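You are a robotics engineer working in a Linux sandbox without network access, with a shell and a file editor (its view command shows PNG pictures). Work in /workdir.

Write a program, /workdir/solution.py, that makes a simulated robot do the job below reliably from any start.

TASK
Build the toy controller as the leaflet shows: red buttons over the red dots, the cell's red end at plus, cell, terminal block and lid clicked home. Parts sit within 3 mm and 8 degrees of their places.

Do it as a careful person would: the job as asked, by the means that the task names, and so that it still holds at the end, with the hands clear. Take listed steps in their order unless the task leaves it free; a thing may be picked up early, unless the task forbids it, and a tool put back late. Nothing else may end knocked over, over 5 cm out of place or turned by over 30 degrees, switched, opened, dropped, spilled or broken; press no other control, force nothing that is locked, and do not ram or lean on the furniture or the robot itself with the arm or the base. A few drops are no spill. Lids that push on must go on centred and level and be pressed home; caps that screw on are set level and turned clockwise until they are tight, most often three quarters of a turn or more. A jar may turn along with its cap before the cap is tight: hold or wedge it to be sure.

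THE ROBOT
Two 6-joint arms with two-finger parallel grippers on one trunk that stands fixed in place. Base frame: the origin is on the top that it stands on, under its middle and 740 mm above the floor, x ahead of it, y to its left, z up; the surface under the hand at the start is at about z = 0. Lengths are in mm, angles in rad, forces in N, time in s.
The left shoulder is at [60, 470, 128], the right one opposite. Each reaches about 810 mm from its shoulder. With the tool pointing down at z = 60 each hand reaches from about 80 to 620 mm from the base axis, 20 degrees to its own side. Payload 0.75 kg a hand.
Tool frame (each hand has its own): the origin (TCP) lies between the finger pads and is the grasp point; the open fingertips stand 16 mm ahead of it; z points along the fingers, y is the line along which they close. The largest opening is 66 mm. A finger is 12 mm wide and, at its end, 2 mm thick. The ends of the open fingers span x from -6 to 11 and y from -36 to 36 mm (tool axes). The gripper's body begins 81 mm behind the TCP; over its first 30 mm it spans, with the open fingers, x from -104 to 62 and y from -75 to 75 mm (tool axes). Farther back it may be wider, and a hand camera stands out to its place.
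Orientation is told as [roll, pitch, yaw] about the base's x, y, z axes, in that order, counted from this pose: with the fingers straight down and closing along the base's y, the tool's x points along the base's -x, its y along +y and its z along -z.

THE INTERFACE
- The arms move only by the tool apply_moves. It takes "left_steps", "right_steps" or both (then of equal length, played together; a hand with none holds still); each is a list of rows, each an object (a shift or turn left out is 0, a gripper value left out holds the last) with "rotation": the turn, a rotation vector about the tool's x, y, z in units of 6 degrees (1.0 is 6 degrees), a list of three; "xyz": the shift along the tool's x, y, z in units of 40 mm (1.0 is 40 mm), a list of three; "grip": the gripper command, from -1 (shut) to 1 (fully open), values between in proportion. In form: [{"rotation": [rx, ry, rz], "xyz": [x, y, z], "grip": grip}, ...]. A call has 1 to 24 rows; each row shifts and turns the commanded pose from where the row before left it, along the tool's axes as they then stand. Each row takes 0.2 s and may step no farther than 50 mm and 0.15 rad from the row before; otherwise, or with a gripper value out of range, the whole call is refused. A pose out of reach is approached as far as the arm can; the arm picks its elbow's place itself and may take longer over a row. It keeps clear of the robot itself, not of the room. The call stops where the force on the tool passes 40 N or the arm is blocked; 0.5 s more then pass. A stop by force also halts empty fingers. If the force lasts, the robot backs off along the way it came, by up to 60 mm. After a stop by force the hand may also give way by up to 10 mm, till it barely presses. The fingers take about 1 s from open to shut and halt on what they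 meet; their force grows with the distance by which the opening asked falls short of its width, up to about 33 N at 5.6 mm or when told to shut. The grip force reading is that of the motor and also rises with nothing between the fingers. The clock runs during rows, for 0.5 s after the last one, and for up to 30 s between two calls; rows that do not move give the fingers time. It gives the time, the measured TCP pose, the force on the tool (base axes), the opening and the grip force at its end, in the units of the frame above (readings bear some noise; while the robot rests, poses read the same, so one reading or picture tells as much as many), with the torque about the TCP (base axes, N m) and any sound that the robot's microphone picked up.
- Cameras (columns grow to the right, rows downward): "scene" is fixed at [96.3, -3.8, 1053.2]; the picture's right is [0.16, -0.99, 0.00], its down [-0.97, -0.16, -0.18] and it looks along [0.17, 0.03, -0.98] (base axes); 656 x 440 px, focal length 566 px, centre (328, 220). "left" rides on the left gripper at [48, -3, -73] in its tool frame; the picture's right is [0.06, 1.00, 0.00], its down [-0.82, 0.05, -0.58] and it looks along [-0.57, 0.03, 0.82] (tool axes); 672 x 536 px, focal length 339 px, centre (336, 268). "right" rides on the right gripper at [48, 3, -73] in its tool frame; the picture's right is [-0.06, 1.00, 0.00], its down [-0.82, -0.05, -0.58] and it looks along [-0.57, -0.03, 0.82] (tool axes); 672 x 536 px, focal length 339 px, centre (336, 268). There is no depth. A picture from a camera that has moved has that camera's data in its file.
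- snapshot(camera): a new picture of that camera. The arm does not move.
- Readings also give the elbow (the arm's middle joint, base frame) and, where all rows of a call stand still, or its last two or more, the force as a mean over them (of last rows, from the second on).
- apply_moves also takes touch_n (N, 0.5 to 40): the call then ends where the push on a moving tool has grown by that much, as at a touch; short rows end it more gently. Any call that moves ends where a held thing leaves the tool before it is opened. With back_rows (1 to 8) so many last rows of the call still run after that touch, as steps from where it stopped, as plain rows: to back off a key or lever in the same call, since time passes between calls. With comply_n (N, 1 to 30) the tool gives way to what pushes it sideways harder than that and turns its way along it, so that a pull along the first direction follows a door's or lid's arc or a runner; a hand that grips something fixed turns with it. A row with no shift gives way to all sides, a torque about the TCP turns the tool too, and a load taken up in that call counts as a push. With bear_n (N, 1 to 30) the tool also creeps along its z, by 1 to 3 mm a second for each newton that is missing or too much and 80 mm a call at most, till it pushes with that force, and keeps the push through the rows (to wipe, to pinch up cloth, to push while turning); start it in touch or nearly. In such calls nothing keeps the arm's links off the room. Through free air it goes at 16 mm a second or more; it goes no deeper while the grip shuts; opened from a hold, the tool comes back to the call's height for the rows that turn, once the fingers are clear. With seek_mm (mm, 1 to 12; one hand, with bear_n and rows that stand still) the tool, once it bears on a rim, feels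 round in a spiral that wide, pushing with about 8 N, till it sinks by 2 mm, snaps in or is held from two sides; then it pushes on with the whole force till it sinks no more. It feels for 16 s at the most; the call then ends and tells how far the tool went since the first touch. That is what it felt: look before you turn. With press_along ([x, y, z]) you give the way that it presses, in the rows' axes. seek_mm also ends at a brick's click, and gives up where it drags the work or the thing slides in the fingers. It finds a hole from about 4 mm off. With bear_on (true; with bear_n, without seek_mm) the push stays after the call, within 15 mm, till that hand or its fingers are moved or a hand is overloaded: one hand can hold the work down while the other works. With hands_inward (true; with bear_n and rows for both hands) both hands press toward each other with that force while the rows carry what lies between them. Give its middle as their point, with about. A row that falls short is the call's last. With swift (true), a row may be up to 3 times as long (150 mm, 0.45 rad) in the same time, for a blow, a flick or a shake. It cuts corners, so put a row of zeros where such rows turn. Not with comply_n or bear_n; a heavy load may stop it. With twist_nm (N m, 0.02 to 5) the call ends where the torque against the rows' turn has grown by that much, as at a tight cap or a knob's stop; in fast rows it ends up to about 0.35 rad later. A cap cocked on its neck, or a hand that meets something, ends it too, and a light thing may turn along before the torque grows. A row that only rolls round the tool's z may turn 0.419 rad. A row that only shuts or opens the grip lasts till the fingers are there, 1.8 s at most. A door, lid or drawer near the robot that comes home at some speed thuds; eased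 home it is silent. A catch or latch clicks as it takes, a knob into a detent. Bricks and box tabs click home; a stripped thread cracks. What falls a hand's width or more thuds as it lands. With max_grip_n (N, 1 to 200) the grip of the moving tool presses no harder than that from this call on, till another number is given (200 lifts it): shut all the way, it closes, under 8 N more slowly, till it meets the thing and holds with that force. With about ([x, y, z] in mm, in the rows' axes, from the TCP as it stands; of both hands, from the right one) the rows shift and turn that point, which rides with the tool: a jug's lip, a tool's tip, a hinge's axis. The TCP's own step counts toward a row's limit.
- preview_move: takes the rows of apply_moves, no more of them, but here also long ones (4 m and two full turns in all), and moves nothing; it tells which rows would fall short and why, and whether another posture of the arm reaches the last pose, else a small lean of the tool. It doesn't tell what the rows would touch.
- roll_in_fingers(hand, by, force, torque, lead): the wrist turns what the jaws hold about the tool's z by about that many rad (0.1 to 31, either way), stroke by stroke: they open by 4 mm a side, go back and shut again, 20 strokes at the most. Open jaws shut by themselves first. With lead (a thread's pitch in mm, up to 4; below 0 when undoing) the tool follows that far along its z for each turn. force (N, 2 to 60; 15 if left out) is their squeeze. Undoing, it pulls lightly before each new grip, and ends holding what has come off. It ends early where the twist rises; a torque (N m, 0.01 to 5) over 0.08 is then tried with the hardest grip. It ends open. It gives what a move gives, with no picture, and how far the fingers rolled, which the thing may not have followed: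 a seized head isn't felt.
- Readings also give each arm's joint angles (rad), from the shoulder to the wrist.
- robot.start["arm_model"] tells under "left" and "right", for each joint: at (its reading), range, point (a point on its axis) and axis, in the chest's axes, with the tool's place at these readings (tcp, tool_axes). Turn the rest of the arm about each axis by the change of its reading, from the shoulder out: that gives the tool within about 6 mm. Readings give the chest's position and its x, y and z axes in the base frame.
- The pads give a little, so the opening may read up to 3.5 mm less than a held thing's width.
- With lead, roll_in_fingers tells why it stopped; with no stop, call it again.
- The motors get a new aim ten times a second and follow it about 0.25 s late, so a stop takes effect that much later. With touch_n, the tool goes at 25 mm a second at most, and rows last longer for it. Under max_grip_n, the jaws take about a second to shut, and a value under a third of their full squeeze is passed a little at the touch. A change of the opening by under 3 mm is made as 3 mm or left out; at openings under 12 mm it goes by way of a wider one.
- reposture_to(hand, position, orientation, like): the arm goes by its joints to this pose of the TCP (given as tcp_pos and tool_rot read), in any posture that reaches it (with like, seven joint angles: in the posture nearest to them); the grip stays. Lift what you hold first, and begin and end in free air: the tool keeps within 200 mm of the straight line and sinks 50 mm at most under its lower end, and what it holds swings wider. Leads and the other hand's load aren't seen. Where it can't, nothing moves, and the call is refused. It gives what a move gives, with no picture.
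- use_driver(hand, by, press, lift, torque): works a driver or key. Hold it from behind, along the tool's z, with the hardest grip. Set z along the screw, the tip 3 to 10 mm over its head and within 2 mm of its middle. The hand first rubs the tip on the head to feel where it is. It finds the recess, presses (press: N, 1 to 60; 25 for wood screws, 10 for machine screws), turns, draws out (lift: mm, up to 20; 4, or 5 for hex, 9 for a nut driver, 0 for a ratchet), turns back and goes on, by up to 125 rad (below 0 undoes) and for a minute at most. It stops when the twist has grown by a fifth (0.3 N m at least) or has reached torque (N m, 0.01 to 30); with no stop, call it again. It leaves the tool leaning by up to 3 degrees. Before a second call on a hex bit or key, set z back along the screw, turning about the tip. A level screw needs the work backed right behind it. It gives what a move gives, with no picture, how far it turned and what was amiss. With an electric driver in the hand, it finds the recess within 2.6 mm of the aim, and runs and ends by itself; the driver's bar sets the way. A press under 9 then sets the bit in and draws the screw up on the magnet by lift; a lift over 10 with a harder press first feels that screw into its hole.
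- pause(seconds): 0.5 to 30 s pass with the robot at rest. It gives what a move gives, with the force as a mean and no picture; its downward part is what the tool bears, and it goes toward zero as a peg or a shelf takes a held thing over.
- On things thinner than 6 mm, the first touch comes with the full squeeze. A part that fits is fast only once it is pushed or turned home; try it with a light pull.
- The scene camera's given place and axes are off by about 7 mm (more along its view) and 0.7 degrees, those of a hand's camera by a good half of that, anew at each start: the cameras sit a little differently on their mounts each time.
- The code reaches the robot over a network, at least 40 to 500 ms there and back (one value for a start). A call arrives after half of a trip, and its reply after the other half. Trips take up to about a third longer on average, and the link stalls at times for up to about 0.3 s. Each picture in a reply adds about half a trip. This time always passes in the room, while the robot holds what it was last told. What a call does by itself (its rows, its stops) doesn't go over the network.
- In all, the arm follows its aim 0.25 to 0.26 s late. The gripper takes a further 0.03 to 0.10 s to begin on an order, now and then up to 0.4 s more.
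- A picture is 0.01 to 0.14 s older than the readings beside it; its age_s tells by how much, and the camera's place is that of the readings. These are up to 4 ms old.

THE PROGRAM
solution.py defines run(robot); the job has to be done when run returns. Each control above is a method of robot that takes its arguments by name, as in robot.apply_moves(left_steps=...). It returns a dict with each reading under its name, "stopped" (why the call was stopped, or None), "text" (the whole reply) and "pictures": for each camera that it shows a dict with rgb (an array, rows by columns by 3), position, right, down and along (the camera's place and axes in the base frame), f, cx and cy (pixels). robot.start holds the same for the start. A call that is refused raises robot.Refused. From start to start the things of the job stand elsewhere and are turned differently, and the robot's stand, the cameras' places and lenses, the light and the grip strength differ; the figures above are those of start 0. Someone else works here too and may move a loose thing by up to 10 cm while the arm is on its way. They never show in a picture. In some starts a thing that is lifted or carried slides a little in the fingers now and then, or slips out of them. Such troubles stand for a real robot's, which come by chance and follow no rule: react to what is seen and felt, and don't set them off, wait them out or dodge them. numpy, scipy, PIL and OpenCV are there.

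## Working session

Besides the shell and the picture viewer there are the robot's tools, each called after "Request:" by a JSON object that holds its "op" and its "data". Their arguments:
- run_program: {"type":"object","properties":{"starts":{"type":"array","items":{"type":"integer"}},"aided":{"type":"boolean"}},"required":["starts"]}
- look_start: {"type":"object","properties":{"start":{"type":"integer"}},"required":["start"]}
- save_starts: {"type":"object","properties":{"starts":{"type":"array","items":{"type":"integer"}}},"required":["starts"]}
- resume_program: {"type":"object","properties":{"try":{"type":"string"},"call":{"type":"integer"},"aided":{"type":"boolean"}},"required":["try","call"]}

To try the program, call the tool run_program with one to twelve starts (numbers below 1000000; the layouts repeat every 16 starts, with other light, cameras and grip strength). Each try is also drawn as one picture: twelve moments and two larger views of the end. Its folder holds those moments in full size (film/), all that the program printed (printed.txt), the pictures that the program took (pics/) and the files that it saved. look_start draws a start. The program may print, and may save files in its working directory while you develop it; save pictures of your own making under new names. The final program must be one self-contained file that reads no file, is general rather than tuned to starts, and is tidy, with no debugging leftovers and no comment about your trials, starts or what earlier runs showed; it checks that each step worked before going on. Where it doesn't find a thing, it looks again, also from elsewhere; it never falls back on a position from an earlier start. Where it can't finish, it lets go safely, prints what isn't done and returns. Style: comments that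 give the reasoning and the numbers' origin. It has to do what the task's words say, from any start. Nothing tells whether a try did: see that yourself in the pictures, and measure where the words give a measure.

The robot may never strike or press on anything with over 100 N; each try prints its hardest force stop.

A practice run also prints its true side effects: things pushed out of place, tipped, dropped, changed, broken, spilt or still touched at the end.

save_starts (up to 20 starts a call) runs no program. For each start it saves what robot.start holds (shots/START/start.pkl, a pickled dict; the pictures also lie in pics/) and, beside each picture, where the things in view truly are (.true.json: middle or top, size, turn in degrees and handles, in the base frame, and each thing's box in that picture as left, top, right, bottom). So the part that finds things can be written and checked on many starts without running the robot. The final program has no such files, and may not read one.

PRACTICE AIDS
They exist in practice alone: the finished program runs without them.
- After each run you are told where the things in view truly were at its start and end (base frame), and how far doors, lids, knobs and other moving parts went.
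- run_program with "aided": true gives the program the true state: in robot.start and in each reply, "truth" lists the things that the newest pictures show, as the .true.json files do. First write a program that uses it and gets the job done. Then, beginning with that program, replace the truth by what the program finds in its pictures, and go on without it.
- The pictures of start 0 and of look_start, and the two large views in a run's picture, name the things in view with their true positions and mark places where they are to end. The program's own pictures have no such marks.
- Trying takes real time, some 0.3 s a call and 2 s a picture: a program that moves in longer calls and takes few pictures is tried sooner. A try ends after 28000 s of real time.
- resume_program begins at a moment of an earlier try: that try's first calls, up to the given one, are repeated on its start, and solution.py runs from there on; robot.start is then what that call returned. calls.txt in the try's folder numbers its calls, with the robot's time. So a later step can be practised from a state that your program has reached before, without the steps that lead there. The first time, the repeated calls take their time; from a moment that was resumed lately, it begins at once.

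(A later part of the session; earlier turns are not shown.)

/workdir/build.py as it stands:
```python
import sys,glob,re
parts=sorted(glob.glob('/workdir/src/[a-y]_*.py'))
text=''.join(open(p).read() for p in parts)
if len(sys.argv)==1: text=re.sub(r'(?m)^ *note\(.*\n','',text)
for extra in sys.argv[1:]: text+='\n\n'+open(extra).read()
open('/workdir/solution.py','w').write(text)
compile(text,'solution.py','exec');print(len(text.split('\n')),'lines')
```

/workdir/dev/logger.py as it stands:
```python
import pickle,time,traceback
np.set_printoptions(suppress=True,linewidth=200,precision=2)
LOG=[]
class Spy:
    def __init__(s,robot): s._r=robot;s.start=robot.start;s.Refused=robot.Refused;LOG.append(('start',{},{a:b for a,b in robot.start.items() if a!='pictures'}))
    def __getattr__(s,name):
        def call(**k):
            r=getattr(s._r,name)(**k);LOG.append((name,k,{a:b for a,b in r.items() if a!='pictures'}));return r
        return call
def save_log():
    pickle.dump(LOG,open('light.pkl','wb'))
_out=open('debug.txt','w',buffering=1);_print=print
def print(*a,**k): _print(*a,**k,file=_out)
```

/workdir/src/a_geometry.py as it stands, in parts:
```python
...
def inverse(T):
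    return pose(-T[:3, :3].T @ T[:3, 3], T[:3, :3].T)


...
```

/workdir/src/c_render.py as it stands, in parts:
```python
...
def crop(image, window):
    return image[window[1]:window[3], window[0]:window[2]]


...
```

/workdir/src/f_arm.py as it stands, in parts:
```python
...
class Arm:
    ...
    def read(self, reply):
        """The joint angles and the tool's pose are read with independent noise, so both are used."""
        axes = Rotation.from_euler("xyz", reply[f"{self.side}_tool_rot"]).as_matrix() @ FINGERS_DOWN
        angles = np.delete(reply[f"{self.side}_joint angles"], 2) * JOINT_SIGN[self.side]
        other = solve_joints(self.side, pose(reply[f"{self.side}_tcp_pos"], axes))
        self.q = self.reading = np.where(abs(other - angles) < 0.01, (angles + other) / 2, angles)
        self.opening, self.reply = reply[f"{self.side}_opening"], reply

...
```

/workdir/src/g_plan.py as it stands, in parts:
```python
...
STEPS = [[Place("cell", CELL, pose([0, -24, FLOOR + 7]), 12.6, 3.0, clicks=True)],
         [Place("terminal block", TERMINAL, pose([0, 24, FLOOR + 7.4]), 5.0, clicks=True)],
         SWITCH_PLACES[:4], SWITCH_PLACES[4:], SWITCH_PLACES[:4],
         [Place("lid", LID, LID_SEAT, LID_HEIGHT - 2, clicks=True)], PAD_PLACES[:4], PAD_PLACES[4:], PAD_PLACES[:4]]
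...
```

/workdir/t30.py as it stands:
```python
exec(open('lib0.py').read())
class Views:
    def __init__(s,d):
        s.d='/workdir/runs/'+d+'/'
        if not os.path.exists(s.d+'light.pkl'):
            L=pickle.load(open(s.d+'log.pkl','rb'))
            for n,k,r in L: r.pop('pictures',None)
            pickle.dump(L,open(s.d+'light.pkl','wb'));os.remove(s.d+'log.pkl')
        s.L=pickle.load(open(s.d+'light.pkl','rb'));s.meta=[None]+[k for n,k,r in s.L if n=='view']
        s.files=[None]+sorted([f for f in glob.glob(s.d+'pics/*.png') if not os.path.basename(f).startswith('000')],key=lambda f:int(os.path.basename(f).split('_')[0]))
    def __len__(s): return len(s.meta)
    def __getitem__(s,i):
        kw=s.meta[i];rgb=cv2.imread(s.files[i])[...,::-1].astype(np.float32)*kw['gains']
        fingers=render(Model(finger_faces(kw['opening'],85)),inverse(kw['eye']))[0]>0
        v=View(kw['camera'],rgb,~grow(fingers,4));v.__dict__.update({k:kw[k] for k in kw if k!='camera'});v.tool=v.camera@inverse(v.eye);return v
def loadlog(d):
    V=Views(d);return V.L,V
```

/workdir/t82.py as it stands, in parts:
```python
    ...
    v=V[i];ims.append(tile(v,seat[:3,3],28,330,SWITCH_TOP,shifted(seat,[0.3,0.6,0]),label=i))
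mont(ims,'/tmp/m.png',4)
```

Request:
{"op": "run_program", "data": {"starts": [5008,7315,2116,9013,3321,6410,8204,4431]}}

```text
start 5008: the program ran to its end; ended at 998 s after 535 calls; force stops 0; side effects: none; picture: runs/024_start5008/film.png
truly, at the start (base frame, mm): large micro switch middle [303.0, 322.0, 20.0], turned 154.0 degrees; large micro switch middle [169.0, 199.0, 9.0], turned -59.0 degrees; large micro switch middle [208.0, 250.0, 20.0], turned -80.0 degrees; large micro switch middle [313.0, 376.0, 5.0], turned 166.0 degrees; large micro switch middle [355.0, 312.0, 20.0], turned 177.0 degrees; large micro switch middle [336.0, 147.0, 20.0], turned 100.0 degrees; large micro switch middle [463.0, 216.0, 20.0], turned -5.0 degrees; large micro switch middle [374.0, 269.0, 20.0], turned -96.0 degrees; wooden key pad middle [268.0, -150.0, 21.0], turned -90.0 degrees; wooden key pad middle [290.0, -192.0, 21.0], turned -69.0 degrees; wooden key pad middle [453.0, -174.0, 21.0], turned 14.0 degrees; wooden key pad middle [431.0, -204.0, 21.0], turned -166.0 degrees; wooden key pad middle [399.0, -307.0, 21.0], turned 167.0 degrees; wooden key pad middle [362.0, -153.0, 21.0], turned -145.0 degrees; wooden key pad middle [375.0, -242.0, 21.0], turned 147.0 degrees; rechargeable cell middle [348.0, 211.0, 18.0], turned 20.0 degrees
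truly, at the end (base frame, mm): large micro switch middle [283.0, -20.0, 23.0], turned 90.0 degrees; large micro switch middle [306.0, -43.0, 23.0], turned 0.0 degrees; large micro switch middle [261.0, -43.0, 23.0], turned -180.0 degrees; large micro switch middle [284.0, -66.0, 23.0], turned -90.0 degrees; large micro switch middle [260.0, 73.0, 23.0], turned 180.0 degrees; large micro switch middle [284.0, 96.0, 23.0], turned 90.0 degrees; large micro switch middle [306.0, 73.0, 23.0], turned 0.0 degrees; large micro switch middle [283.0, 50.0, 23.0], turned -90.0 degrees; wooden key pad middle [283.0, 103.0, 43.0], turned -180.0 degrees; wooden key pad middle [253.0, -43.0, 43.0], turned -90.0 degrees; wooden key pad middle [314.0, -43.0, 43.0], turned 90.0 degrees; wooden key pad middle [283.0, -13.0, 43.0], turned 0.0 degrees; wooden key pad middle [283.0, 43.0, 43.0], turned 0.0 degrees; wooden key pad middle [313.0, 73.0, 43.0], turned 90.0 degrees; wooden key pad middle [283.0, -73.0, 43.0], turned -180.0 degrees; wooden key pad middle [253.0, 73.0, 43.0], turned 90.0 degrees
Trying again, since the fingers don't hold the switch as they should.
The controller is built.

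start 7315: the program ran to its end; ended at 1313 s after 645 calls; force stops 0; side effects: none; picture: runs/024_start7315/film.png
truly, at the start (base frame, mm): large micro switch middle [189.0, 220.0, 9.0], turned -65.0 degrees; large micro switch middle [220.0, 168.0, 20.0], turned 97.0 degrees; large micro switch middle [151.0, 83.0, 9.0], turned 163.0 degrees; large micro switch middle [220.0, 275.0, 9.0], turned -60.0 degrees; large micro switch middle [325.0, 113.0, 20.0], turned -105.0 degrees; large micro switch middle [390.0, 152.0, 20.0], turned -53.0 degrees; large micro switch middle [487.0, 46.0, 20.0], turned -118.0 degrees; large micro switch middle [486.0, 209.0, 20.0], turned 75.0 degrees; wooden key pad middle [268.0, -250.0, 21.0], turned -90.0 degrees; wooden key pad middle [472.0, -247.0, 21.0], turned 28.0 degrees; wooden key pad middle [465.0, -333.0, 21.0], turned 21.0 degrees; wooden key pad middle [434.0, -395.0, 21.0], turned -114.0 degrees; wooden key pad middle [316.0, -305.0, 21.0], turned -144.0 degrees; wooden key pad middle [455.0, -288.0, 21.0], turned 124.0 degrees; wooden key pad middle [376.0, -332.0, 21.0], turned -116.0 degrees; wooden key pad middle [349.0, -409.0, 21.0], turned 127.0 degrees
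truly, at the end (base frame, mm): large micro switch middle [260.0, -142.0, 23.0], turned -180.0 degrees; large micro switch middle [307.0, -142.0, 23.0], turned 0.0 degrees; large micro switch middle [284.0, -49.0, 23.0], turned -90.0 degrees; large micro switch middle [284.0, -120.0, 23.0], turned 90.0 degrees; large micro switch middle [306.0, -27.0, 23.0], turned 0.0 degrees; large micro switch middle [260.0, -26.0, 23.0], turned -180.0 degrees; large micro switch middle [284.0, -3.0, 23.0], turned 90.0 degrees; wooden key pad middle [284.0, -113.0, 43.0], turned 0.0 degrees; wooden key pad middle [314.0, -143.0, 43.0], turned -90.0 degrees; wooden key pad middle [284.0, -56.0, 43.0], turned -180.0 degrees; wooden key pad middle [314.0, -27.0, 43.0], turned -90.0 degrees; wooden key pad middle [284.0, -172.0, 43.0], turned 180.0 degrees; wooden key pad middle [254.0, -27.0, 43.0], turned -90.0 degrees; wooden key pad middle [284.0, 4.0, 43.0], turned 0.0 degrees; wooden key pad middle [254.0, -143.0, 43.0], turned -90.0 degrees; rechargeable cell middle [260.0, -84.0, 21.0], turned -89.0 degrees
The controller is built.

start 2116: the program ran to its end; ended at 1310 s after 663 calls; force stops 0; side effects: none; picture: runs/024_start2116/film.png
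truly, at the start (base frame, mm): large micro switch middle [215.0, 388.0, 9.0], turned -123.0 degrees; large micro switch middle [179.0, 172.0, 5.0], turned -83.0 degrees; large micro switch middle [166.0, 225.0, 9.0], turned -87.0 degrees; large micro switch middle [178.0, 336.0, 5.0], turned -124.0 degrees; large micro switch middle [405.0, 225.0, 20.0], turned -1.0 degrees; large micro switch middle [361.0, 169.0, 20.0], turned 177.0 degrees; large micro switch middle [439.0, 167.0, 20.0], turned 169.0 degrees; large micro switch middle [495.0, 161.0, 20.0], turned 0.0 degrees; wooden key pad middle [254.0, -227.0, 21.0], turned 180.0 degrees; wooden key pad middle [409.0, -183.0, 21.0], turned -74.0 degrees; wooden key pad middle [368.0, -217.0, 21.0], turned 60.0 degrees; wooden key pad middle [311.0, -239.0, 21.0], turned -59.0 degrees; wooden key pad middle [409.0, -333.0, 10.0], turned 158.0 degrees; rechargeable cell middle [296.0, 213.0, 18.0], turned -156.0 degrees; terminal block middle [487.0, 189.0, 17.0], turned 3.0 degrees; controller lid middle [459.0, -2.0, 22.0], turned -98.0 degrees
truly, at the end (base frame, mm): large micro switch middle [283.0, -20.0, 23.0], turned 90.0 degrees; large micro switch middle [283.0, -66.0, 23.0], turned -90.0 degrees; large micro switch middle [260.0, -43.0, 23.0], turned 180.0 degrees; large micro switch middle [307.0, -43.0, 23.0], turned 0.0 degrees; large micro switch middle [307.0, 73.0, 23.0], turned 0.0 degrees; large micro switch middle [284.0, 50.0, 23.0], turned -90.0 degrees; large micro switch middle [284.0, 96.0, 23.0], turned 90.0 degrees; large micro switch middle [261.0, 73.0, 23.0], turned 180.0 degrees; wooden key pad middle [314.0, -43.0, 43.0], turned -90.0 degrees; wooden key pad middle [284.0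, -74.0, 43.0], turned 180.0 degrees; wooden key pad middle [313.0, 73.0, 43.0], turned 90.0 degrees; wooden key pad middle [283.0, 42.0, 43.0], turned 0.0 degrees; wooden key pad middle [283.0, 103.0, 43.0], turned -180.0 degrees; wooden key pad middle [254.0, -43.0, 43.0], turned -90.0 degrees; wooden key pad middle [284.0, -14.0, 43.0], turned -180.0 degrees; wooden key pad middle [253.0, 72.0, 43.0], turned 90.0 degrees
Trying again, since the fingers don't hold the switch as they should.
The controller is built.

start 9013: the program ran to its end; ended at 1047 s after 541 calls; force stops 0; side effects: none; picture: runs/024_start9013/film.png
truly, at the start (base frame, mm): large micro switch middle [282.0, 235.0, 20.0], turned 31.0 degrees; large micro switch middle [209.0, 203.0, 20.0], turned -22.0 degrees; large micro switch middle [188.0, 135.0, 9.0], turned -90.0 degrees; large micro switch middle [193.0, 316.0, 9.0], turned -117.0 degrees; large micro switch middle [429.0, 149.0, 20.0], turned 158.0 degrees; large micro switch middle [349.0, 224.0, 20.0], turned -164.0 degrees; large micro switch middle [429.0, 192.0, 20.0], turned -40.0 degrees; large micro switch middle [330.0, 96.0, 20.0], turned 80.0 degrees; wooden key pad middle [279.0, -272.0, 21.0], turned 137.0 degrees; wooden key pad middle [424.0, -194.0, 21.0], turned 62.0 degrees; wooden key pad middle [472.0, -198.0, 21.0], turned -93.0 degrees; wooden key pad middle [288.0, -373.0, 21.0], turned 104.0 degrees; wooden key pad middle [410.0, -353.0, 21.0], turned -103.0 degrees; wooden key pad middle [311.0, -319.0, 21.0], turned 0.0 degrees; wooden key pad middle [476.0, -257.0, 21.0], turned 27.0 degrees; wooden key pad middle [396.0, -261.0, 21.0], turned -109.0 degrees
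truly, at the end (base frame, mm): large micro switch middle [283.0, 0.0, 23.0], turned -89.0 degrees; large micro switch middle [283.0, -116.0, 23.0], turned -90.0 degrees; large micro switch middle [306.0, -93.0, 23.0], turned 0.0 degrees; large micro switch middle [260.0, -93.0, 23.0], turned -180.0 degrees; large micro switch middle [283.0, -70.0, 23.0], turned 90.0 degrees; large micro switch middle [306.0, 23.0, 23.0], turned 0.0 degrees; large micro switch middle [260.0, 23.0, 23.0], turned -180.0 degrees; large micro switch middle [283.0, 47.0, 23.0], turned 90.0 degrees; wooden key pad middle [283.0, -63.0, 43.0], turned 180.0 degrees; wooden key pad middle [283.0, -7.0, 43.0], turned 180.0 degrees; wooden key pad middle [313.0, -93.0, 43.0], turned -90.0 degrees; wooden key pad middle [253.0, -92.0, 43.0], turned 90.0 degrees; wooden key pad middle [313.0, 23.0, 43.0], turned 90.0 degrees; wooden key pad middle [283.0, -122.0, 43.0], turned 0.0 degrees; wooden key pad middle [283.0, 53.0, 43.0], turned 0.0 degrees; wooden key pad middle [253.0, 23.0, 43.0], turned -90.0 degrees
Trying again, since the fingers don't hold the terminal block as they should.
The controller is built.

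start 3321: the program ran to its end; ended at 1218 s after 586 calls; force stops 0; side effects: none; picture: runs/024_start3321/film.png
truly, at the start (base frame, mm): large micro switch middle [209.0, 276.0, 20.0], turned 117.0 degrees; large micro switch middle [162.0, 219.0, 9.0], turned 19.0 degrees; large micro switch middle [216.0, 219.0, 20.0], turned -41.0 degrees; large micro switch middle [250.0, 334.0, 9.0], turned -88.0 degrees; large micro switch middle [485.0, 93.0, 20.0], turned 17.0 degrees; large micro switch middle [363.0, 110.0, 20.0], turned -7.0 degrees; large micro switch middle [491.0, 257.0, 20.0], turned 136.0 degrees; large micro switch middle [381.0, 250.0, 20.0], turned -36.0 degrees; wooden key pad middle [437.0, -195.0, 21.0], turned 130.0 degrees; wooden key pad middle [476.0, -240.0, 21.0], turned -68.0 degrees; wooden key pad middle [439.0, -296.0, 21.0], turned 111.0 degrees; wooden key pad middle [259.0, -306.0, 21.0], turned -2.0 degrees; wooden key pad middle [388.0, -339.0, 21.0], turned 146.0 degrees; wooden key pad middle [299.0, -250.0, 21.0], turned 52.0 degrees; wooden key pad middle [300.0, -314.0, 21.0], turned -72.0 degrees; rechargeable cell middle [285.0, 201.0, 18.0], turned -85.0 degrees
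truly, at the end (base frame, mm): large micro switch middle [283.0, -116.0, 23.0], turned -90.0 degrees; large micro switch middle [260.0, -93.0, 23.0], turned 180.0 degrees; large micro switch middle [283.0, 0.0, 23.0], turned -90.0 degrees; large micro switch middle [283.0, -70.0, 23.0], turned 90.0 degrees; large micro switch middle [306.0, -93.0, 23.0], turned 0.0 degrees; large micro switch middle [260.0, 23.0, 23.0], turned -180.0 degrees; large micro switch middle [283.0, 46.0, 23.0], turned 90.0 degrees; large micro switch middle [305.0, 23.0, 23.0], turned 0.0 degrees; wooden key pad middle [252.0, 23.0, 43.0], turned -90.0 degrees; wooden key pad middle [312.0, 23.0, 43.0], turned 91.0 degrees; wooden key pad middle [282.0, -7.0, 43.0], turned -179.0 degrees; wooden key pad middle [282.0, -63.0, 43.0], turned 1.0 degrees; wooden key pad middle [312.0, -93.0, 43.0], turned -90.0 degrees; wooden key pad middle [282.0, -123.0, 43.0], turned 1.0 degrees; wooden key pad middle [252.0, -93.0, 43.0], turned -89.0 degrees; wooden key pad middle [282.0, 53.0, 43.0], turned -180.0 degrees
The controller is built.

start 6410: the program ran to its end; ended at 370 s after 128 calls; force stops 0; side effects: none; picture: runs/024_start6410/film.png
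truly, at the start (base frame, mm): large micro switch middle [174.0, 271.0, 9.0], turned -141.0 degrees; large micro switch middle [179.0, 157.0, 9.0], turned -23.0 degrees; large micro switch middle [188.0, 58.0, 9.0], turned -96.0 degrees; large micro switch middle [149.0, 208.0, 9.0], turned 62.0 degrees; large micro switch middle [302.0, 77.0, 20.0], turned -93.0 degrees; large micro switch middle [261.0, 155.0, 20.0], turned 14.0 degrees; large micro switch middle [355.0, 176.0, 20.0], turned 3.0 degrees; large micro switch middle [450.0, 77.0, 20.0], turned -53.0 degrees; wooden key pad middle [272.0, -373.0, 21.0], turned 172.0 degrees; wooden key pad middle [347.0, -267.0, 21.0], turned 144.0 degrees; wooden key pad middle [357.0, -353.0, 21.0], turned -174.0 degrees; wooden key pad middle [424.0, -299.0, 21.0], turned 58.0 degrees; wooden key pad middle [456.0, -362.0, 21.0], turned -44.0 degrees; wooden key pad middle [368.0, -305.0, 21.0], turned 5.0 degrees; wooden key pad middle [305.0, -408.0, 21.0], turned -130.0 degrees; wooden key pad middle [409.0, -404.0, 21.0], turned -125.0 degrees
truly, at the end (base frame, mm): large micro switch middle [174.0, 271.0, 9.0], turned -141.0 degrees; large micro switch middle [179.0, 157.0, 9.0], turned -23.0 degrees; large micro switch middle [188.0, 58.0, 9.0], turned -96.0 degrees; large micro switch middle [149.0, 208.0, 9.0], turned 62.0 degrees; large micro switch middle [302.0, 77.0, 20.0], turned -93.0 degrees; large micro switch middle [261.0, 155.0, 20.0], turned 14.0 degrees; large micro switch middle [355.0, 176.0, 20.0], turned 3.0 degrees; large micro switch middle [450.0, 77.0, 20.0], turned -53.0 degrees; wooden key pad middle [272.0, -373.0, 21.0], turned 172.0 degrees; wooden key pad middle [357.0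, -353.0, 21.0], turned -174.0 degrees; wooden key pad middle [424.0, -299.0, 21.0], turned 58.0 degrees; wooden key pad middle [456.0, -362.0, 21.0], turned -44.0 degrees; wooden key pad middle [368.0, -305.0, 21.0], turned 5.0 degrees; wooden key pad middle [305.0, -408.0, 21.0], turned -130.0 degrees; wooden key pad middle [409.0, -404.0, 21.0], turned -126.0 degrees; rechargeable cell middle [248.0, -85.0, 31.0], turned -90.0 degrees
Trying again, since a pose is out of reach.
Not done: cell, terminal block, left switch 1, left switch 2, left switch 3, left switch 4, right switch 1, right switch 2, right switch 3, right switch 4, lid, left key pad 1, left key pad 2, left key pad 3, left key pad 4, right key pad 1, right key pad 2, right key pad 3, right key pad 4.

start 8204: the program ran to its end; ended at 1292 s after 623 calls; force stops 0; side effects: none; picture: runs/024_start8204/film.png
truly, at the start (base frame, mm): large micro switch middle [247.0, 239.0, 20.0], turned 58.0 degrees; large micro switch middle [192.0, 122.0, 15.0], turned 171.0 degrees; large micro switch middle [160.0, 176.0, 9.0], turned -23.0 degrees; large micro switch middle [239.0, 188.0, 20.0], turned 46.0 degrees; large micro switch middle [308.0, 137.0, 20.0], turned 86.0 degrees; large micro switch middle [410.0, 207.0, 20.0], turned -27.0 degrees; large micro switch middle [437.0, 70.0, 20.0], turned -134.0 degrees; large micro switch middle [499.0, 153.0, 20.0], turned 85.0 degrees; wooden key pad middle [294.0, -374.0, 21.0], turned 14.0 degrees; wooden key pad middle [313.0, -293.0, 21.0], turned 93.0 degrees; wooden key pad middle [455.0, -287.0, 21.0], turned -46.0 degrees; wooden key pad middle [393.0, -261.0, 21.0], turned -146.0 degrees; wooden key pad middle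 [262.0, -320.0, 21.0], turned 7.0 degrees; wooden key pad middle [391.0, -335.0, 21.0], turned 42.0 degrees; wooden key pad middle [383.0, -470.0, 10.0], turned 26.0 degrees; wooden key pad middle [288.0, -251.0, 20.0], turned 5.0 degrees
truly, at the end (base frame, mm): large micro switch middle [305.0, -143.0, 23.0], turned 0.0 degrees; large micro switch middle [282.0, -166.0, 23.0], turned -90.0 degrees; large micro switch middle [259.0, -143.0, 23.0], turned 180.0 degrees; large micro switch middle [306.0, -27.0, 23.0], turned 0.0 degrees; large micro switch middle [283.0, -4.0, 23.0], turned 90.0 degrees; large micro switch middle [260.0, -27.0, 23.0], turned -180.0 degrees; large micro switch middle [282.0, -50.0, 23.0], turned -90.0 degrees; large micro switch middle [283.0, -120.0, 23.0], turned 90.0 degrees; wooden key pad middle [313.0, -142.0, 43.0], turned 90.0 degrees; wooden key pad middle [282.0, 4.0, 43.0], turned -179.0 degrees; wooden key pad middle [252.0, -27.0, 43.0], turned 90.0 degrees; wooden key pad middle [282.0, -57.0, 43.0], turned 0.0 degrees; wooden key pad middle [283.0, -113.0, 43.0], turned 0.0 degrees; wooden key pad middle [312.0, -27.0, 43.0], turned 90.0 degrees; wooden key pad middle [253.0, -143.0, 43.0], turned -89.0 degrees; wooden key pad middle [283.0, -173.0, 43.0], turned -179.0 degrees
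Trying again, since the cell has left the fingers.
The controller is built.

start 4431: the program ran to its end; ended at 1318 s after 589 calls; force stops 0; side effects: none; picture: runs/024_start4431/film.png
truly, at the start (base frame, mm): large micro switch middle [207.0, 261.0, 20.0], turned 148.0 degrees; large micro switch middle [164.0, 133.0, 9.0], turned -27.0 degrees; large micro switch middle [217.0, 119.0, 20.0], turned -71.0 degrees; large micro switch middle [161.0, 298.0, 9.0], turned -1.0 degrees; large micro switch middle [409.0, 198.0, 20.0], turned 37.0 degrees; large micro switch middle [486.0, 154.0, 20.0], turned 122.0 degrees; large micro switch middle [488.0, 105.0, 20.0], turned -128.0 degrees; large micro switch middle [520.0, -65.0, 9.0], turned 88.0 degrees; wooden key pad middle [451.0, -286.0, 21.0], turned -170.0 degrees; wooden key pad middle [386.0, -209.0, 21.0], turned 87.0 degrees; wooden key pad middle [324.0, -321.0, 21.0], turned -78.0 degrees; wooden key pad middle [451.0, -229.0, 21.0], turned 23.0 degrees; wooden key pad middle [366.0, -265.0, 21.0], turned -92.0 degrees; wooden key pad middle [299.0, -278.0, 21.0], turned 85.0 degrees; wooden key pad middle [406.0, -300.0, 21.0], turned 1.0 degrees; rechargeable cell middle [448.0, 220.0, 18.0], turned -90.0 degrees
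truly, at the end (base frame, mm): large micro switch middle [306.0, 23.0, 23.0], turned 0.0 degrees; large micro switch middle [283.0, -70.0, 23.0], turned 90.0 degrees; large micro switch middle [283.0, 0.0, 23.0], turned -89.0 degrees; large micro switch middle [261.0, -93.0, 23.0], turned -180.0 degrees; large micro switch middle [283.0, 46.0, 23.0], turned 90.0 degrees; large micro switch middle [260.0, 23.0, 23.0], turned -179.0 degrees; large micro switch middle [283.0, -116.0, 23.0], turned -90.0 degrees; large micro switch middle [306.0, -93.0, 23.0], turned 0.0 degrees; wooden key pad middle [283.0, -7.0, 43.0], turned -180.0 degrees; wooden key pad middle [253.0, 23.0, 43.0], turned 90.0 degrees; wooden key pad middle [253.0, -93.0, 43.0], turned -90.0 degrees; wooden key pad middle [284.0, -63.0, 43.0], turned 0.0 degrees; wooden key pad middle [313.0, 23.0, 43.0], turned 90.0 degrees; wooden key pad middle [314.0, -93.0, 43.0], turned -90.0 degrees; wooden key pad middle [283.0, -123.0, 43.0], turned 0.0 degrees; wooden key pad middle [283.0, 53.0, 43.0], turned -180.0 degrees
The controller is built.
```

```bash
cd /workdir; ls runs/024_start6410/pics | grep png | tr '\n' ' '; sed -n 40,130p runs/024_start6410/calls.txt | cut -c1-90 | awk '{printf "%s | ", $0} END{print ""}' | sed -E 's/ +/ /g' | cut -c1-3500; cat dev/short.py
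```

```text
000_left.png 000_right.png 000_scene.png 005_right.png 007_right.png 011_right.png 013_right.png 016_right.png 018_right.png 021_right.png 023_right.png 025_right.png 028_right.png 032_left.png 035_left.png 037_left.png 040_left.png 042_left.png 045_left.png 047_left.png 050_left.png 052_left.png 055_left.png 059_left.png 066_left.png 071_left.png 074_left.png 078_left.png 081_left.png 083_left.png 086_left.png 090_left.png 097_left.png 102_right.png 105_right.png 107_right.png 110_right.png 113_right.png 115_right.png 118_right.png 120_right.png 123_right.png 125_right.png 128_right.png 130_right.png 133_right.png 135_right.png 138_right.png 140_right.png 143_right.png 145_right.png 147_right.png 150_right.png 152_right.png 155_right.png 157_right.png 160_right.png 40 76.7 s apply_moves | 41 77.0 s snapshot | 42 80.0 s apply_moves | 43 80.2 s snapshot | 44 87.4 s apply_moves | 45 89.6 s apply_moves | 46 89.8 s snapshot | 47 94.6 s apply_moves | 48 97.5 s apply_moves | 49 99.2 s apply_moves | 50 100.3 s apply_moves | 51 100.5 s snapshot | 52 102.0 s apply_moves | 53 107.6 s apply_moves | 54 110.4 s apply_moves | 55 110.6 s snapshot | 56 113.5 s apply_moves | 57 113.7 s snapshot | 58 115.8 s apply_moves | 59 118.0 s apply_moves | 60 119.0 s apply_moves | 61 119.2 s snapshot | 62 121.4 s apply_moves | 63 121.6 s snapshot | 64 124.6 s apply_moves | 65 124.8 s snapshot | 66 128.3 s apply_moves | 67 128.5 s snapshot | 68 130.5 s apply_moves | 69 132.8 s apply_moves | 70 133.7 s apply_moves | 71 134.1 s snapshot | 72 135.6 s apply_moves | 73 137.3 s apply_moves | 74 138.3 s apply_moves | 75 139.8 s apply_moves | 76 142.2 s apply_moves | 77 142.4 s snapshot | 78 149.8 s apply_moves | 79 155.3 s apply_moves | 80 156.4 s apply_moves | 81 156.6 s snapshot | 82 162.7 s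 apply_moves | 83 163.0 s snapshot | 84 170.1 s apply_moves | 85 170.2 s snapshot | 86 176.3 s apply_moves | 87 176.5 s snapshot | 88 187.7 s apply_moves | 89 187.9 s snapshot | 90 194.3 s apply_moves | 91 194.5 s snapshot | 92 202.5 s apply_moves | 93 202.7 s snapshot | 94 211.7 s apply_moves | 95 211.8 s snapshot | 96 220.1 s apply_moves | 97 220.3 s snapshot | 98 229.3 s apply_moves | 99 229.5 s snapshot | 100 239.1 s apply_moves | 101 239.3 s snapshot | 102 248.7 s apply_moves | 103 248.9 s snapshot | 104 259.2 s apply_moves | 105 259.4 s snapshot | 106 268.7 s apply_moves | 107 268.9 s snapshot | 108 277.7 s apply_moves | 109 277.9 s snapshot | 110 286.3 s apply_moves | 111 286.5 s snapshot | 112 294.6 s apply_moves | 113 294.8 s snapshot | 114 301.6 s apply_moves | 115 301.7 s snapshot | 116 309.6 s apply_moves | 117 309.8 s snapshot | 118 318.2 s apply_moves | 119 318.4 s snapshot | 120 327.4 s apply_moves | 121 327.6 s snapshot | 122 338.3 s apply_moves | 123 338.5 s snapshot | 124 346.7 s apply_moves | 125 346.9 s snapshot | 126 357.8 s apply_moves | 127 358.0 s snapshot | 128 370.0 s apply_moves | 
WALL=420
STEPS[:]=STEPS[:1]
def _survey(self,arm,round_=0,till=None,_s=Job.survey):
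    if round_ or arm.side=='left': _s(self,arm,round_,CELL)
Job.survey=_survey
```

```bash
cd /workdir; cat > pm.py <<'E'
# pm.py run cols width crop(x0,y0,x1,y1) names...
import sys,cv2,numpy as np,glob
run,cols,w=sys.argv[1],int(sys.argv[2]),int(sys.argv[3]);c=eval(sys.argv[4]);ims=[]
for n in sys.argv[5:]:
    f=glob.glob('runs/%s/pics/%03d_*.png'%(run,int(n)))[0];im=cv2.imread(f)[c[1]:c[3],c[0]:c[2]]
    im=np.clip(im*(240/np.percentile(im,99)),0,255).astype(np.uint8)
    im=cv2.resize(im,(w,w*im.shape[0]//im.shape[1]),interpolation=cv2.INTER_AREA if w<im.shape[1] else cv2.INTER_CUBIC);cv2.putText(im,n,(3,16),0,.55,(0,255,255),2);ims.append(im)
while len(ims)%cols: ims.append(0*ims[0])
cv2.imwrite('/tmp/m.png',np.vstack([np.hstack(ims[i:i+cols]) for i in range(0,len(ims),cols)]))
E
python3 pm.py 024_start6410 4 340 "(136,30,536,400)" 55 59 66 71 74 78 81 83 86 90 97 102 105 107 110 113
```

```text
(no output)
```

View /tmp/m.png

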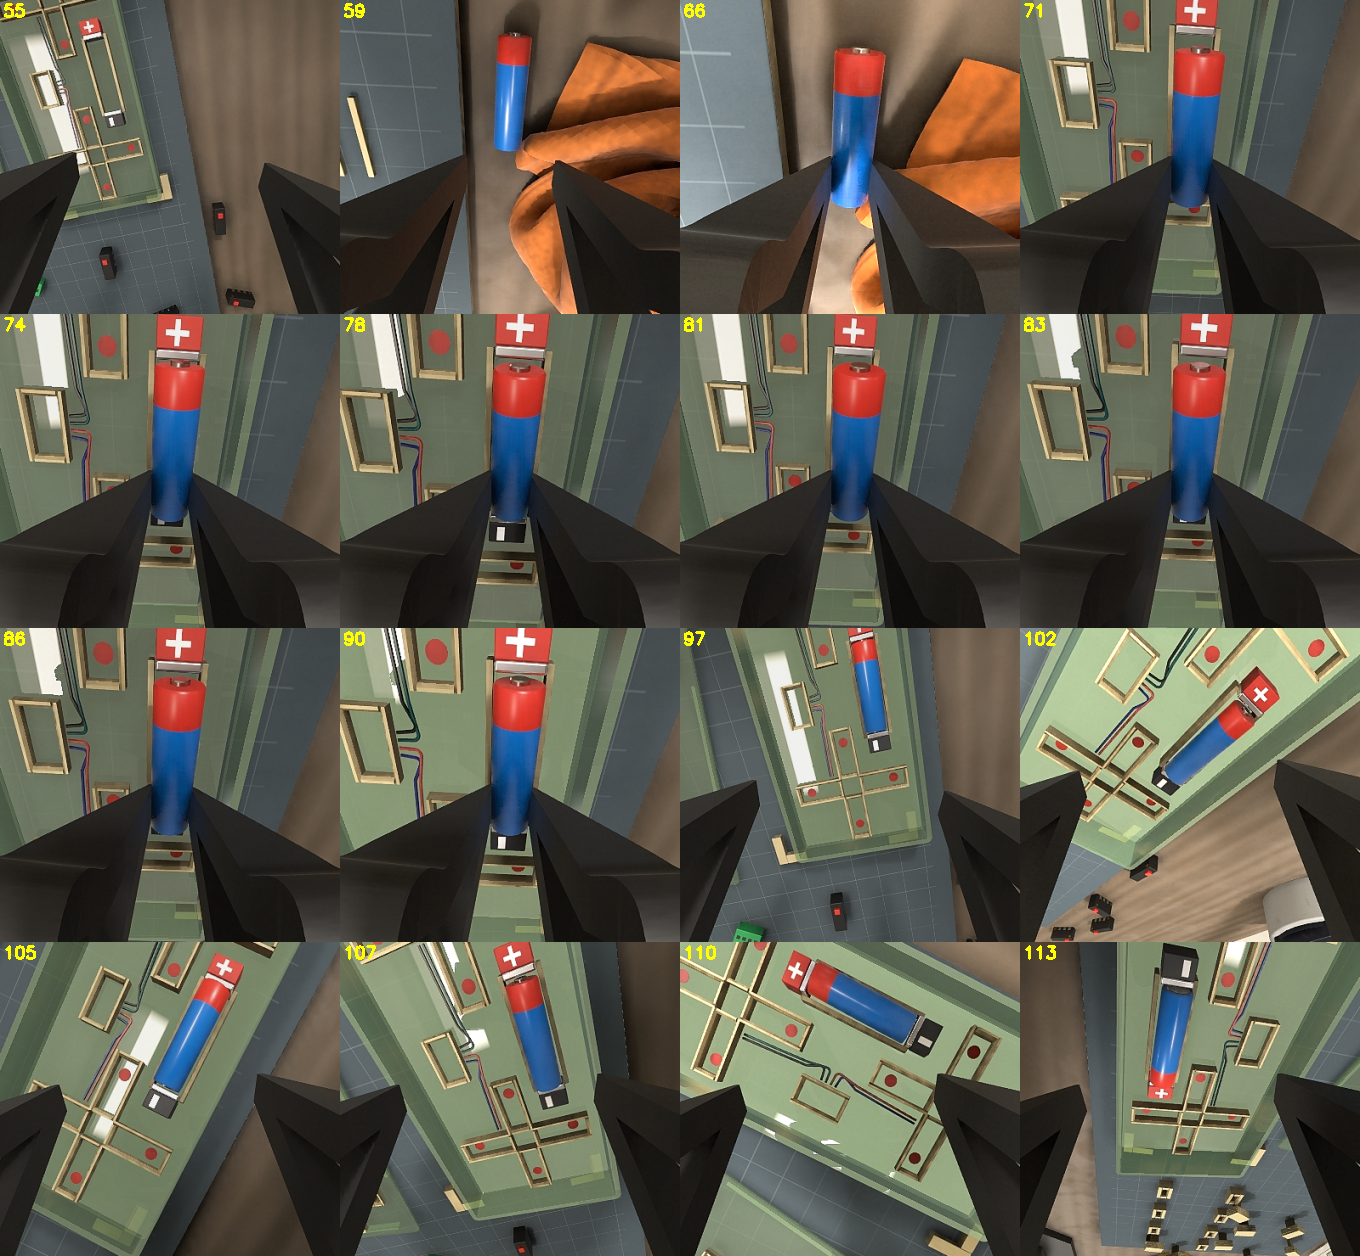

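```bash
cd /workdir; python3 pm.py 024_start6410 5 270 "(136,0,536,330)" 102 110 113 115 118 120 123 125 128 133 140 145 152 157 160; cat > dev/cellonly.py <<'E'
WALL=900
STEPS[:]=STEPS[:1]
E
python3 build.py dev/logger.py dev/run.py dev/cellonly.py
```

```text
2291 lines
```

View /tmp/m.png

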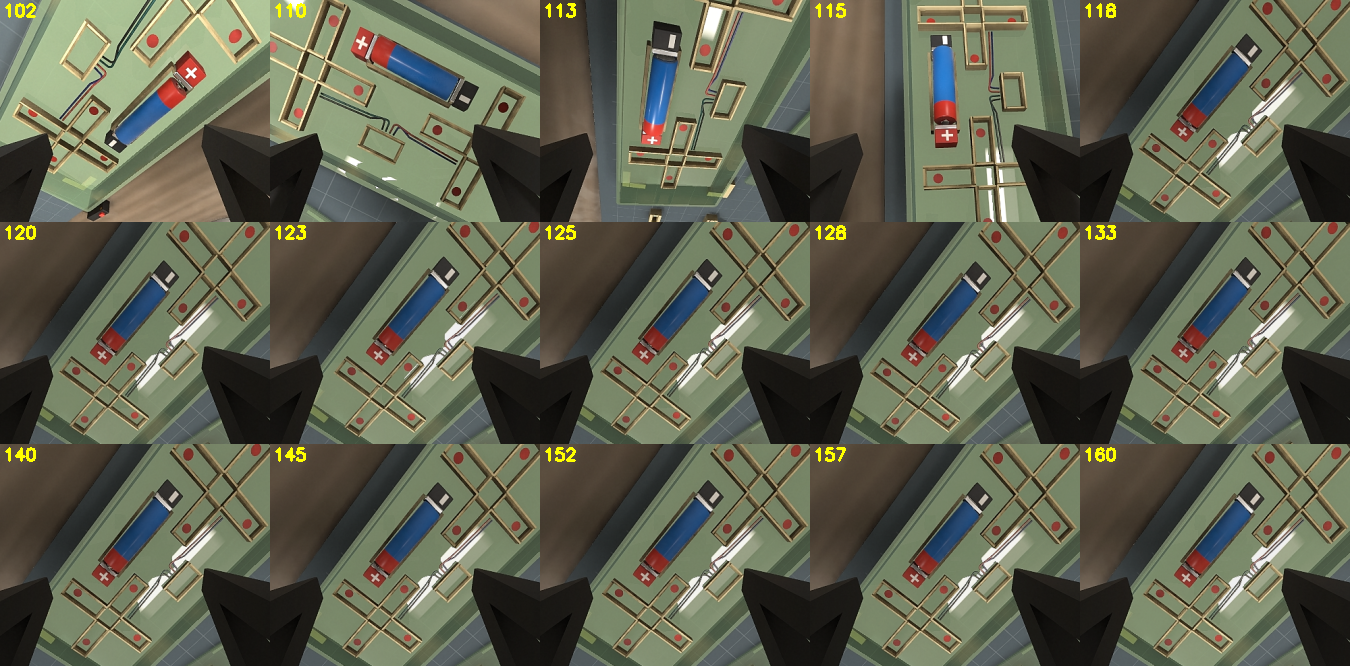

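Request:
{"op": "run_program", "data": {"starts": [6410], "aided": true}}

```text
start 6410: the program ran to its end; ended at 165 s after 85 calls; force stops 0; side effects: none; picture: runs/025_start6410/film.png
truly, at the start (base frame, mm): large micro switch middle [174.0, 271.0, 9.0], turned -141.0 degrees; large micro switch middle [179.0, 157.0, 9.0], turned -23.0 degrees; large micro switch middle [188.0, 58.0, 9.0], turned -96.0 degrees; large micro switch middle [149.0, 208.0, 9.0], turned 62.0 degrees; large micro switch middle [302.0, 77.0, 20.0], turned -93.0 degrees; large micro switch middle [261.0, 155.0, 20.0], turned 14.0 degrees; large micro switch middle [355.0, 176.0, 20.0], turned 3.0 degrees; large micro switch middle [450.0, 77.0, 20.0], turned -53.0 degrees; wooden key pad middle [272.0, -373.0, 21.0], turned 172.0 degrees; wooden key pad middle [347.0, -267.0, 21.0], turned 144.0 degrees; wooden key pad middle [357.0, -353.0, 21.0], turned -174.0 degrees; wooden key pad middle [424.0, -299.0, 21.0], turned 58.0 degrees; wooden key pad middle [456.0, -362.0, 21.0], turned -44.0 degrees; wooden key pad middle [368.0, -305.0, 21.0], turned 5.0 degrees; wooden key pad middle [305.0, -408.0, 21.0], turned -130.0 degrees; wooden key pad middle [409.0, -404.0, 21.0], turned -125.0 degrees
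truly, at the end (base frame, mm): large micro switch middle [174.0, 271.0, 9.0], turned -141.0 degrees; large micro switch middle [179.0, 157.0, 9.0], turned -23.0 degrees; large micro switch middle [188.0, 58.0, 9.0], turned -96.0 degrees; large micro switch middle [149.0, 208.0, 9.0], turned 62.0 degrees; large micro switch middle [302.0, 77.0, 20.0], turned -93.0 degrees; large micro switch middle [261.0, 155.0, 20.0], turned 14.0 degrees; large micro switch middle [355.0, 176.0, 20.0], turned 3.0 degrees; large micro switch middle [450.0, 77.0, 20.0], turned -53.0 degrees; wooden key pad middle [272.0, -373.0, 21.0], turned 172.0 degrees; wooden key pad middle [357.0, -353.0, 21.0], turned -174.0 degrees; wooden key pad middle [424.0, -299.0, 21.0], turned 58.0 degrees; wooden key pad middle [456.0, -362.0, 21.0], turned -44.0 degrees; wooden key pad middle [368.0, -305.0, 21.0], turned 5.0 degrees; wooden key pad middle [305.0, -408.0, 21.0], turned -130.0 degrees; wooden key pad middle [409.0, -404.0, 21.0], turned -126.0 degrees; rechargeable cell middle [258.0, -85.0, 21.0], turned -89.0 degrees
wall 245 cpu 36 troubles 0 rss 424
```

```bash
cd /workdir; export OMP_NUM_THREADS=1 OPENBLAS_NUM_THREADS=1; python3 pm.py 024_start6410 3 448 "(0,0,672,536)" 55 97 113; cat > t85.py <<'E'
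exec(open('tl.py').read())
import re
for d in sorted(glob.glob('runs/02[1235]_*')):
    d=d[5:];L,V=loadlog(d);out={}
    for m in V.meta[1:]:
        if m['held']:
            t=(m['camera']@inverse(m['eye']))[:3,3]
            if abs(t[0])<102 and abs(t[1])<48: out.setdefault(m['held'][0],[]).append(m['q'][2])
    print(d,{k:round(float(min(v)),2) for k,v in out.items()})
E
python3 t85.py
```

```text
021_start0 {'cell': 1.38, 'terminal block': 1.16, 'switch': 0.77, 'lid': 1.45, 'key pad': 0.9}
021_start1 {'cell': 0.97, 'terminal block': 1.01, 'switch': 0.86, 'lid': 1.53, 'key pad': 1.02}
021_start11 {'cell': 1.38, 'terminal block': 1.17, 'switch': 0.9, 'lid': 1.43, 'key pad': 0.89}
021_start14 {'cell': 1.05, 'terminal block': 1.09, 'switch': 0.9, 'lid': 1.52, 'key pad': 0.98}
021_start15 {'cell': 1.06, 'terminal block': 1.09, 'switch': 0.88, 'lid': 1.51, 'key pad': 0.99}
021_start3 {'cell': 0.75, 'terminal block': 1.51, 'switch': 0.91, 'lid': 1.55, 'key pad': 1.1}
021_start4 {'cell': 1.35, 'terminal block': 1.13, 'switch': 0.87, 'lid': 1.45, 'key pad': 0.88}
021_start9 {'cell': 1.07, 'terminal block': 1.05, 'switch': 0.65, 'lid': 1.51, 'key pad': 0.98}
022_start10 {'cell': 0.62, 'terminal block': 1.49, 'switch': 0.85, 'lid': 1.55, 'key pad': 1.08}
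022_start100 {'cell': 1.35, 'terminal block': 1.13, 'switch': 0.85, 'lid': 1.46, 'key pad': 0.89}
022_start102 {'cell': 1.11, 'terminal block': 1.12, 'switch': 0.86, 'lid': 1.27, 'key pad': 0.89}
022_start107 {'cell': 1.38, 'terminal block': 1.15, 'switch': 0.92, 'lid': 1.42, 'key pad': 0.91}
022_start108 {'cell': 0.71, 'terminal block': 1.71, 'switch': 0.88, 'lid': 1.58, 'key pad': 1.14}
022_start2 {'cell': 1.04, 'terminal block': 1.1, 'switch': 0.87, 'lid': 1.52, 'key pad': 0.97}
022_start5 {'cell': 1.05, 'terminal block': 1.28, 'switch': 0.9, 'lid': 1.52, 'key pad': 1.01}
022_start8 {'cell': 0.76, 'terminal block': 1.51, 'switch': 0.91}
023_start17 {'cell': 0.97, 'terminal block': 1.01, 'switch': 0.84, 'lid': 1.54, 'key pad': 1.07}
023_start18 {'cell': 1.05, 'terminal block': 1.11, 'switch': 0.87, 'lid': 1.53, 'key pad': 1.01}
023_start22 {'cell': 1.12, 'terminal block': 1.11, 'switch': 0.86, 'lid': 1.4, 'key pad': 0.89}
023_start23 {'cell': 1.07, 'terminal block': 1.07, 'switch': 0.9, 'lid': 1.5, 'key pad': 0.97}
023_start24 {'cell': 0.74, 'terminal block': 1.51, 'switch': 0.91, 'lid': 1.57, 'key pad': 1.12}
023_start27 {'cell': 1.38, 'terminal block': 1.17, 'switch': 0.91, 'lid': 1.42, 'key pad': 0.9}
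023_start29 {'cell': 1.03, 'terminal block': 1.04, 'switch': 0.84, 'lid': 1.49, 'key pad': 0.98}
023_start30 {'cell': 1.09, 'terminal block': 1.06, 'switch': 0.91, 'lid': 1.52, 'key pad': 0.97}
025_start6410 {'cell': 0.66}
```

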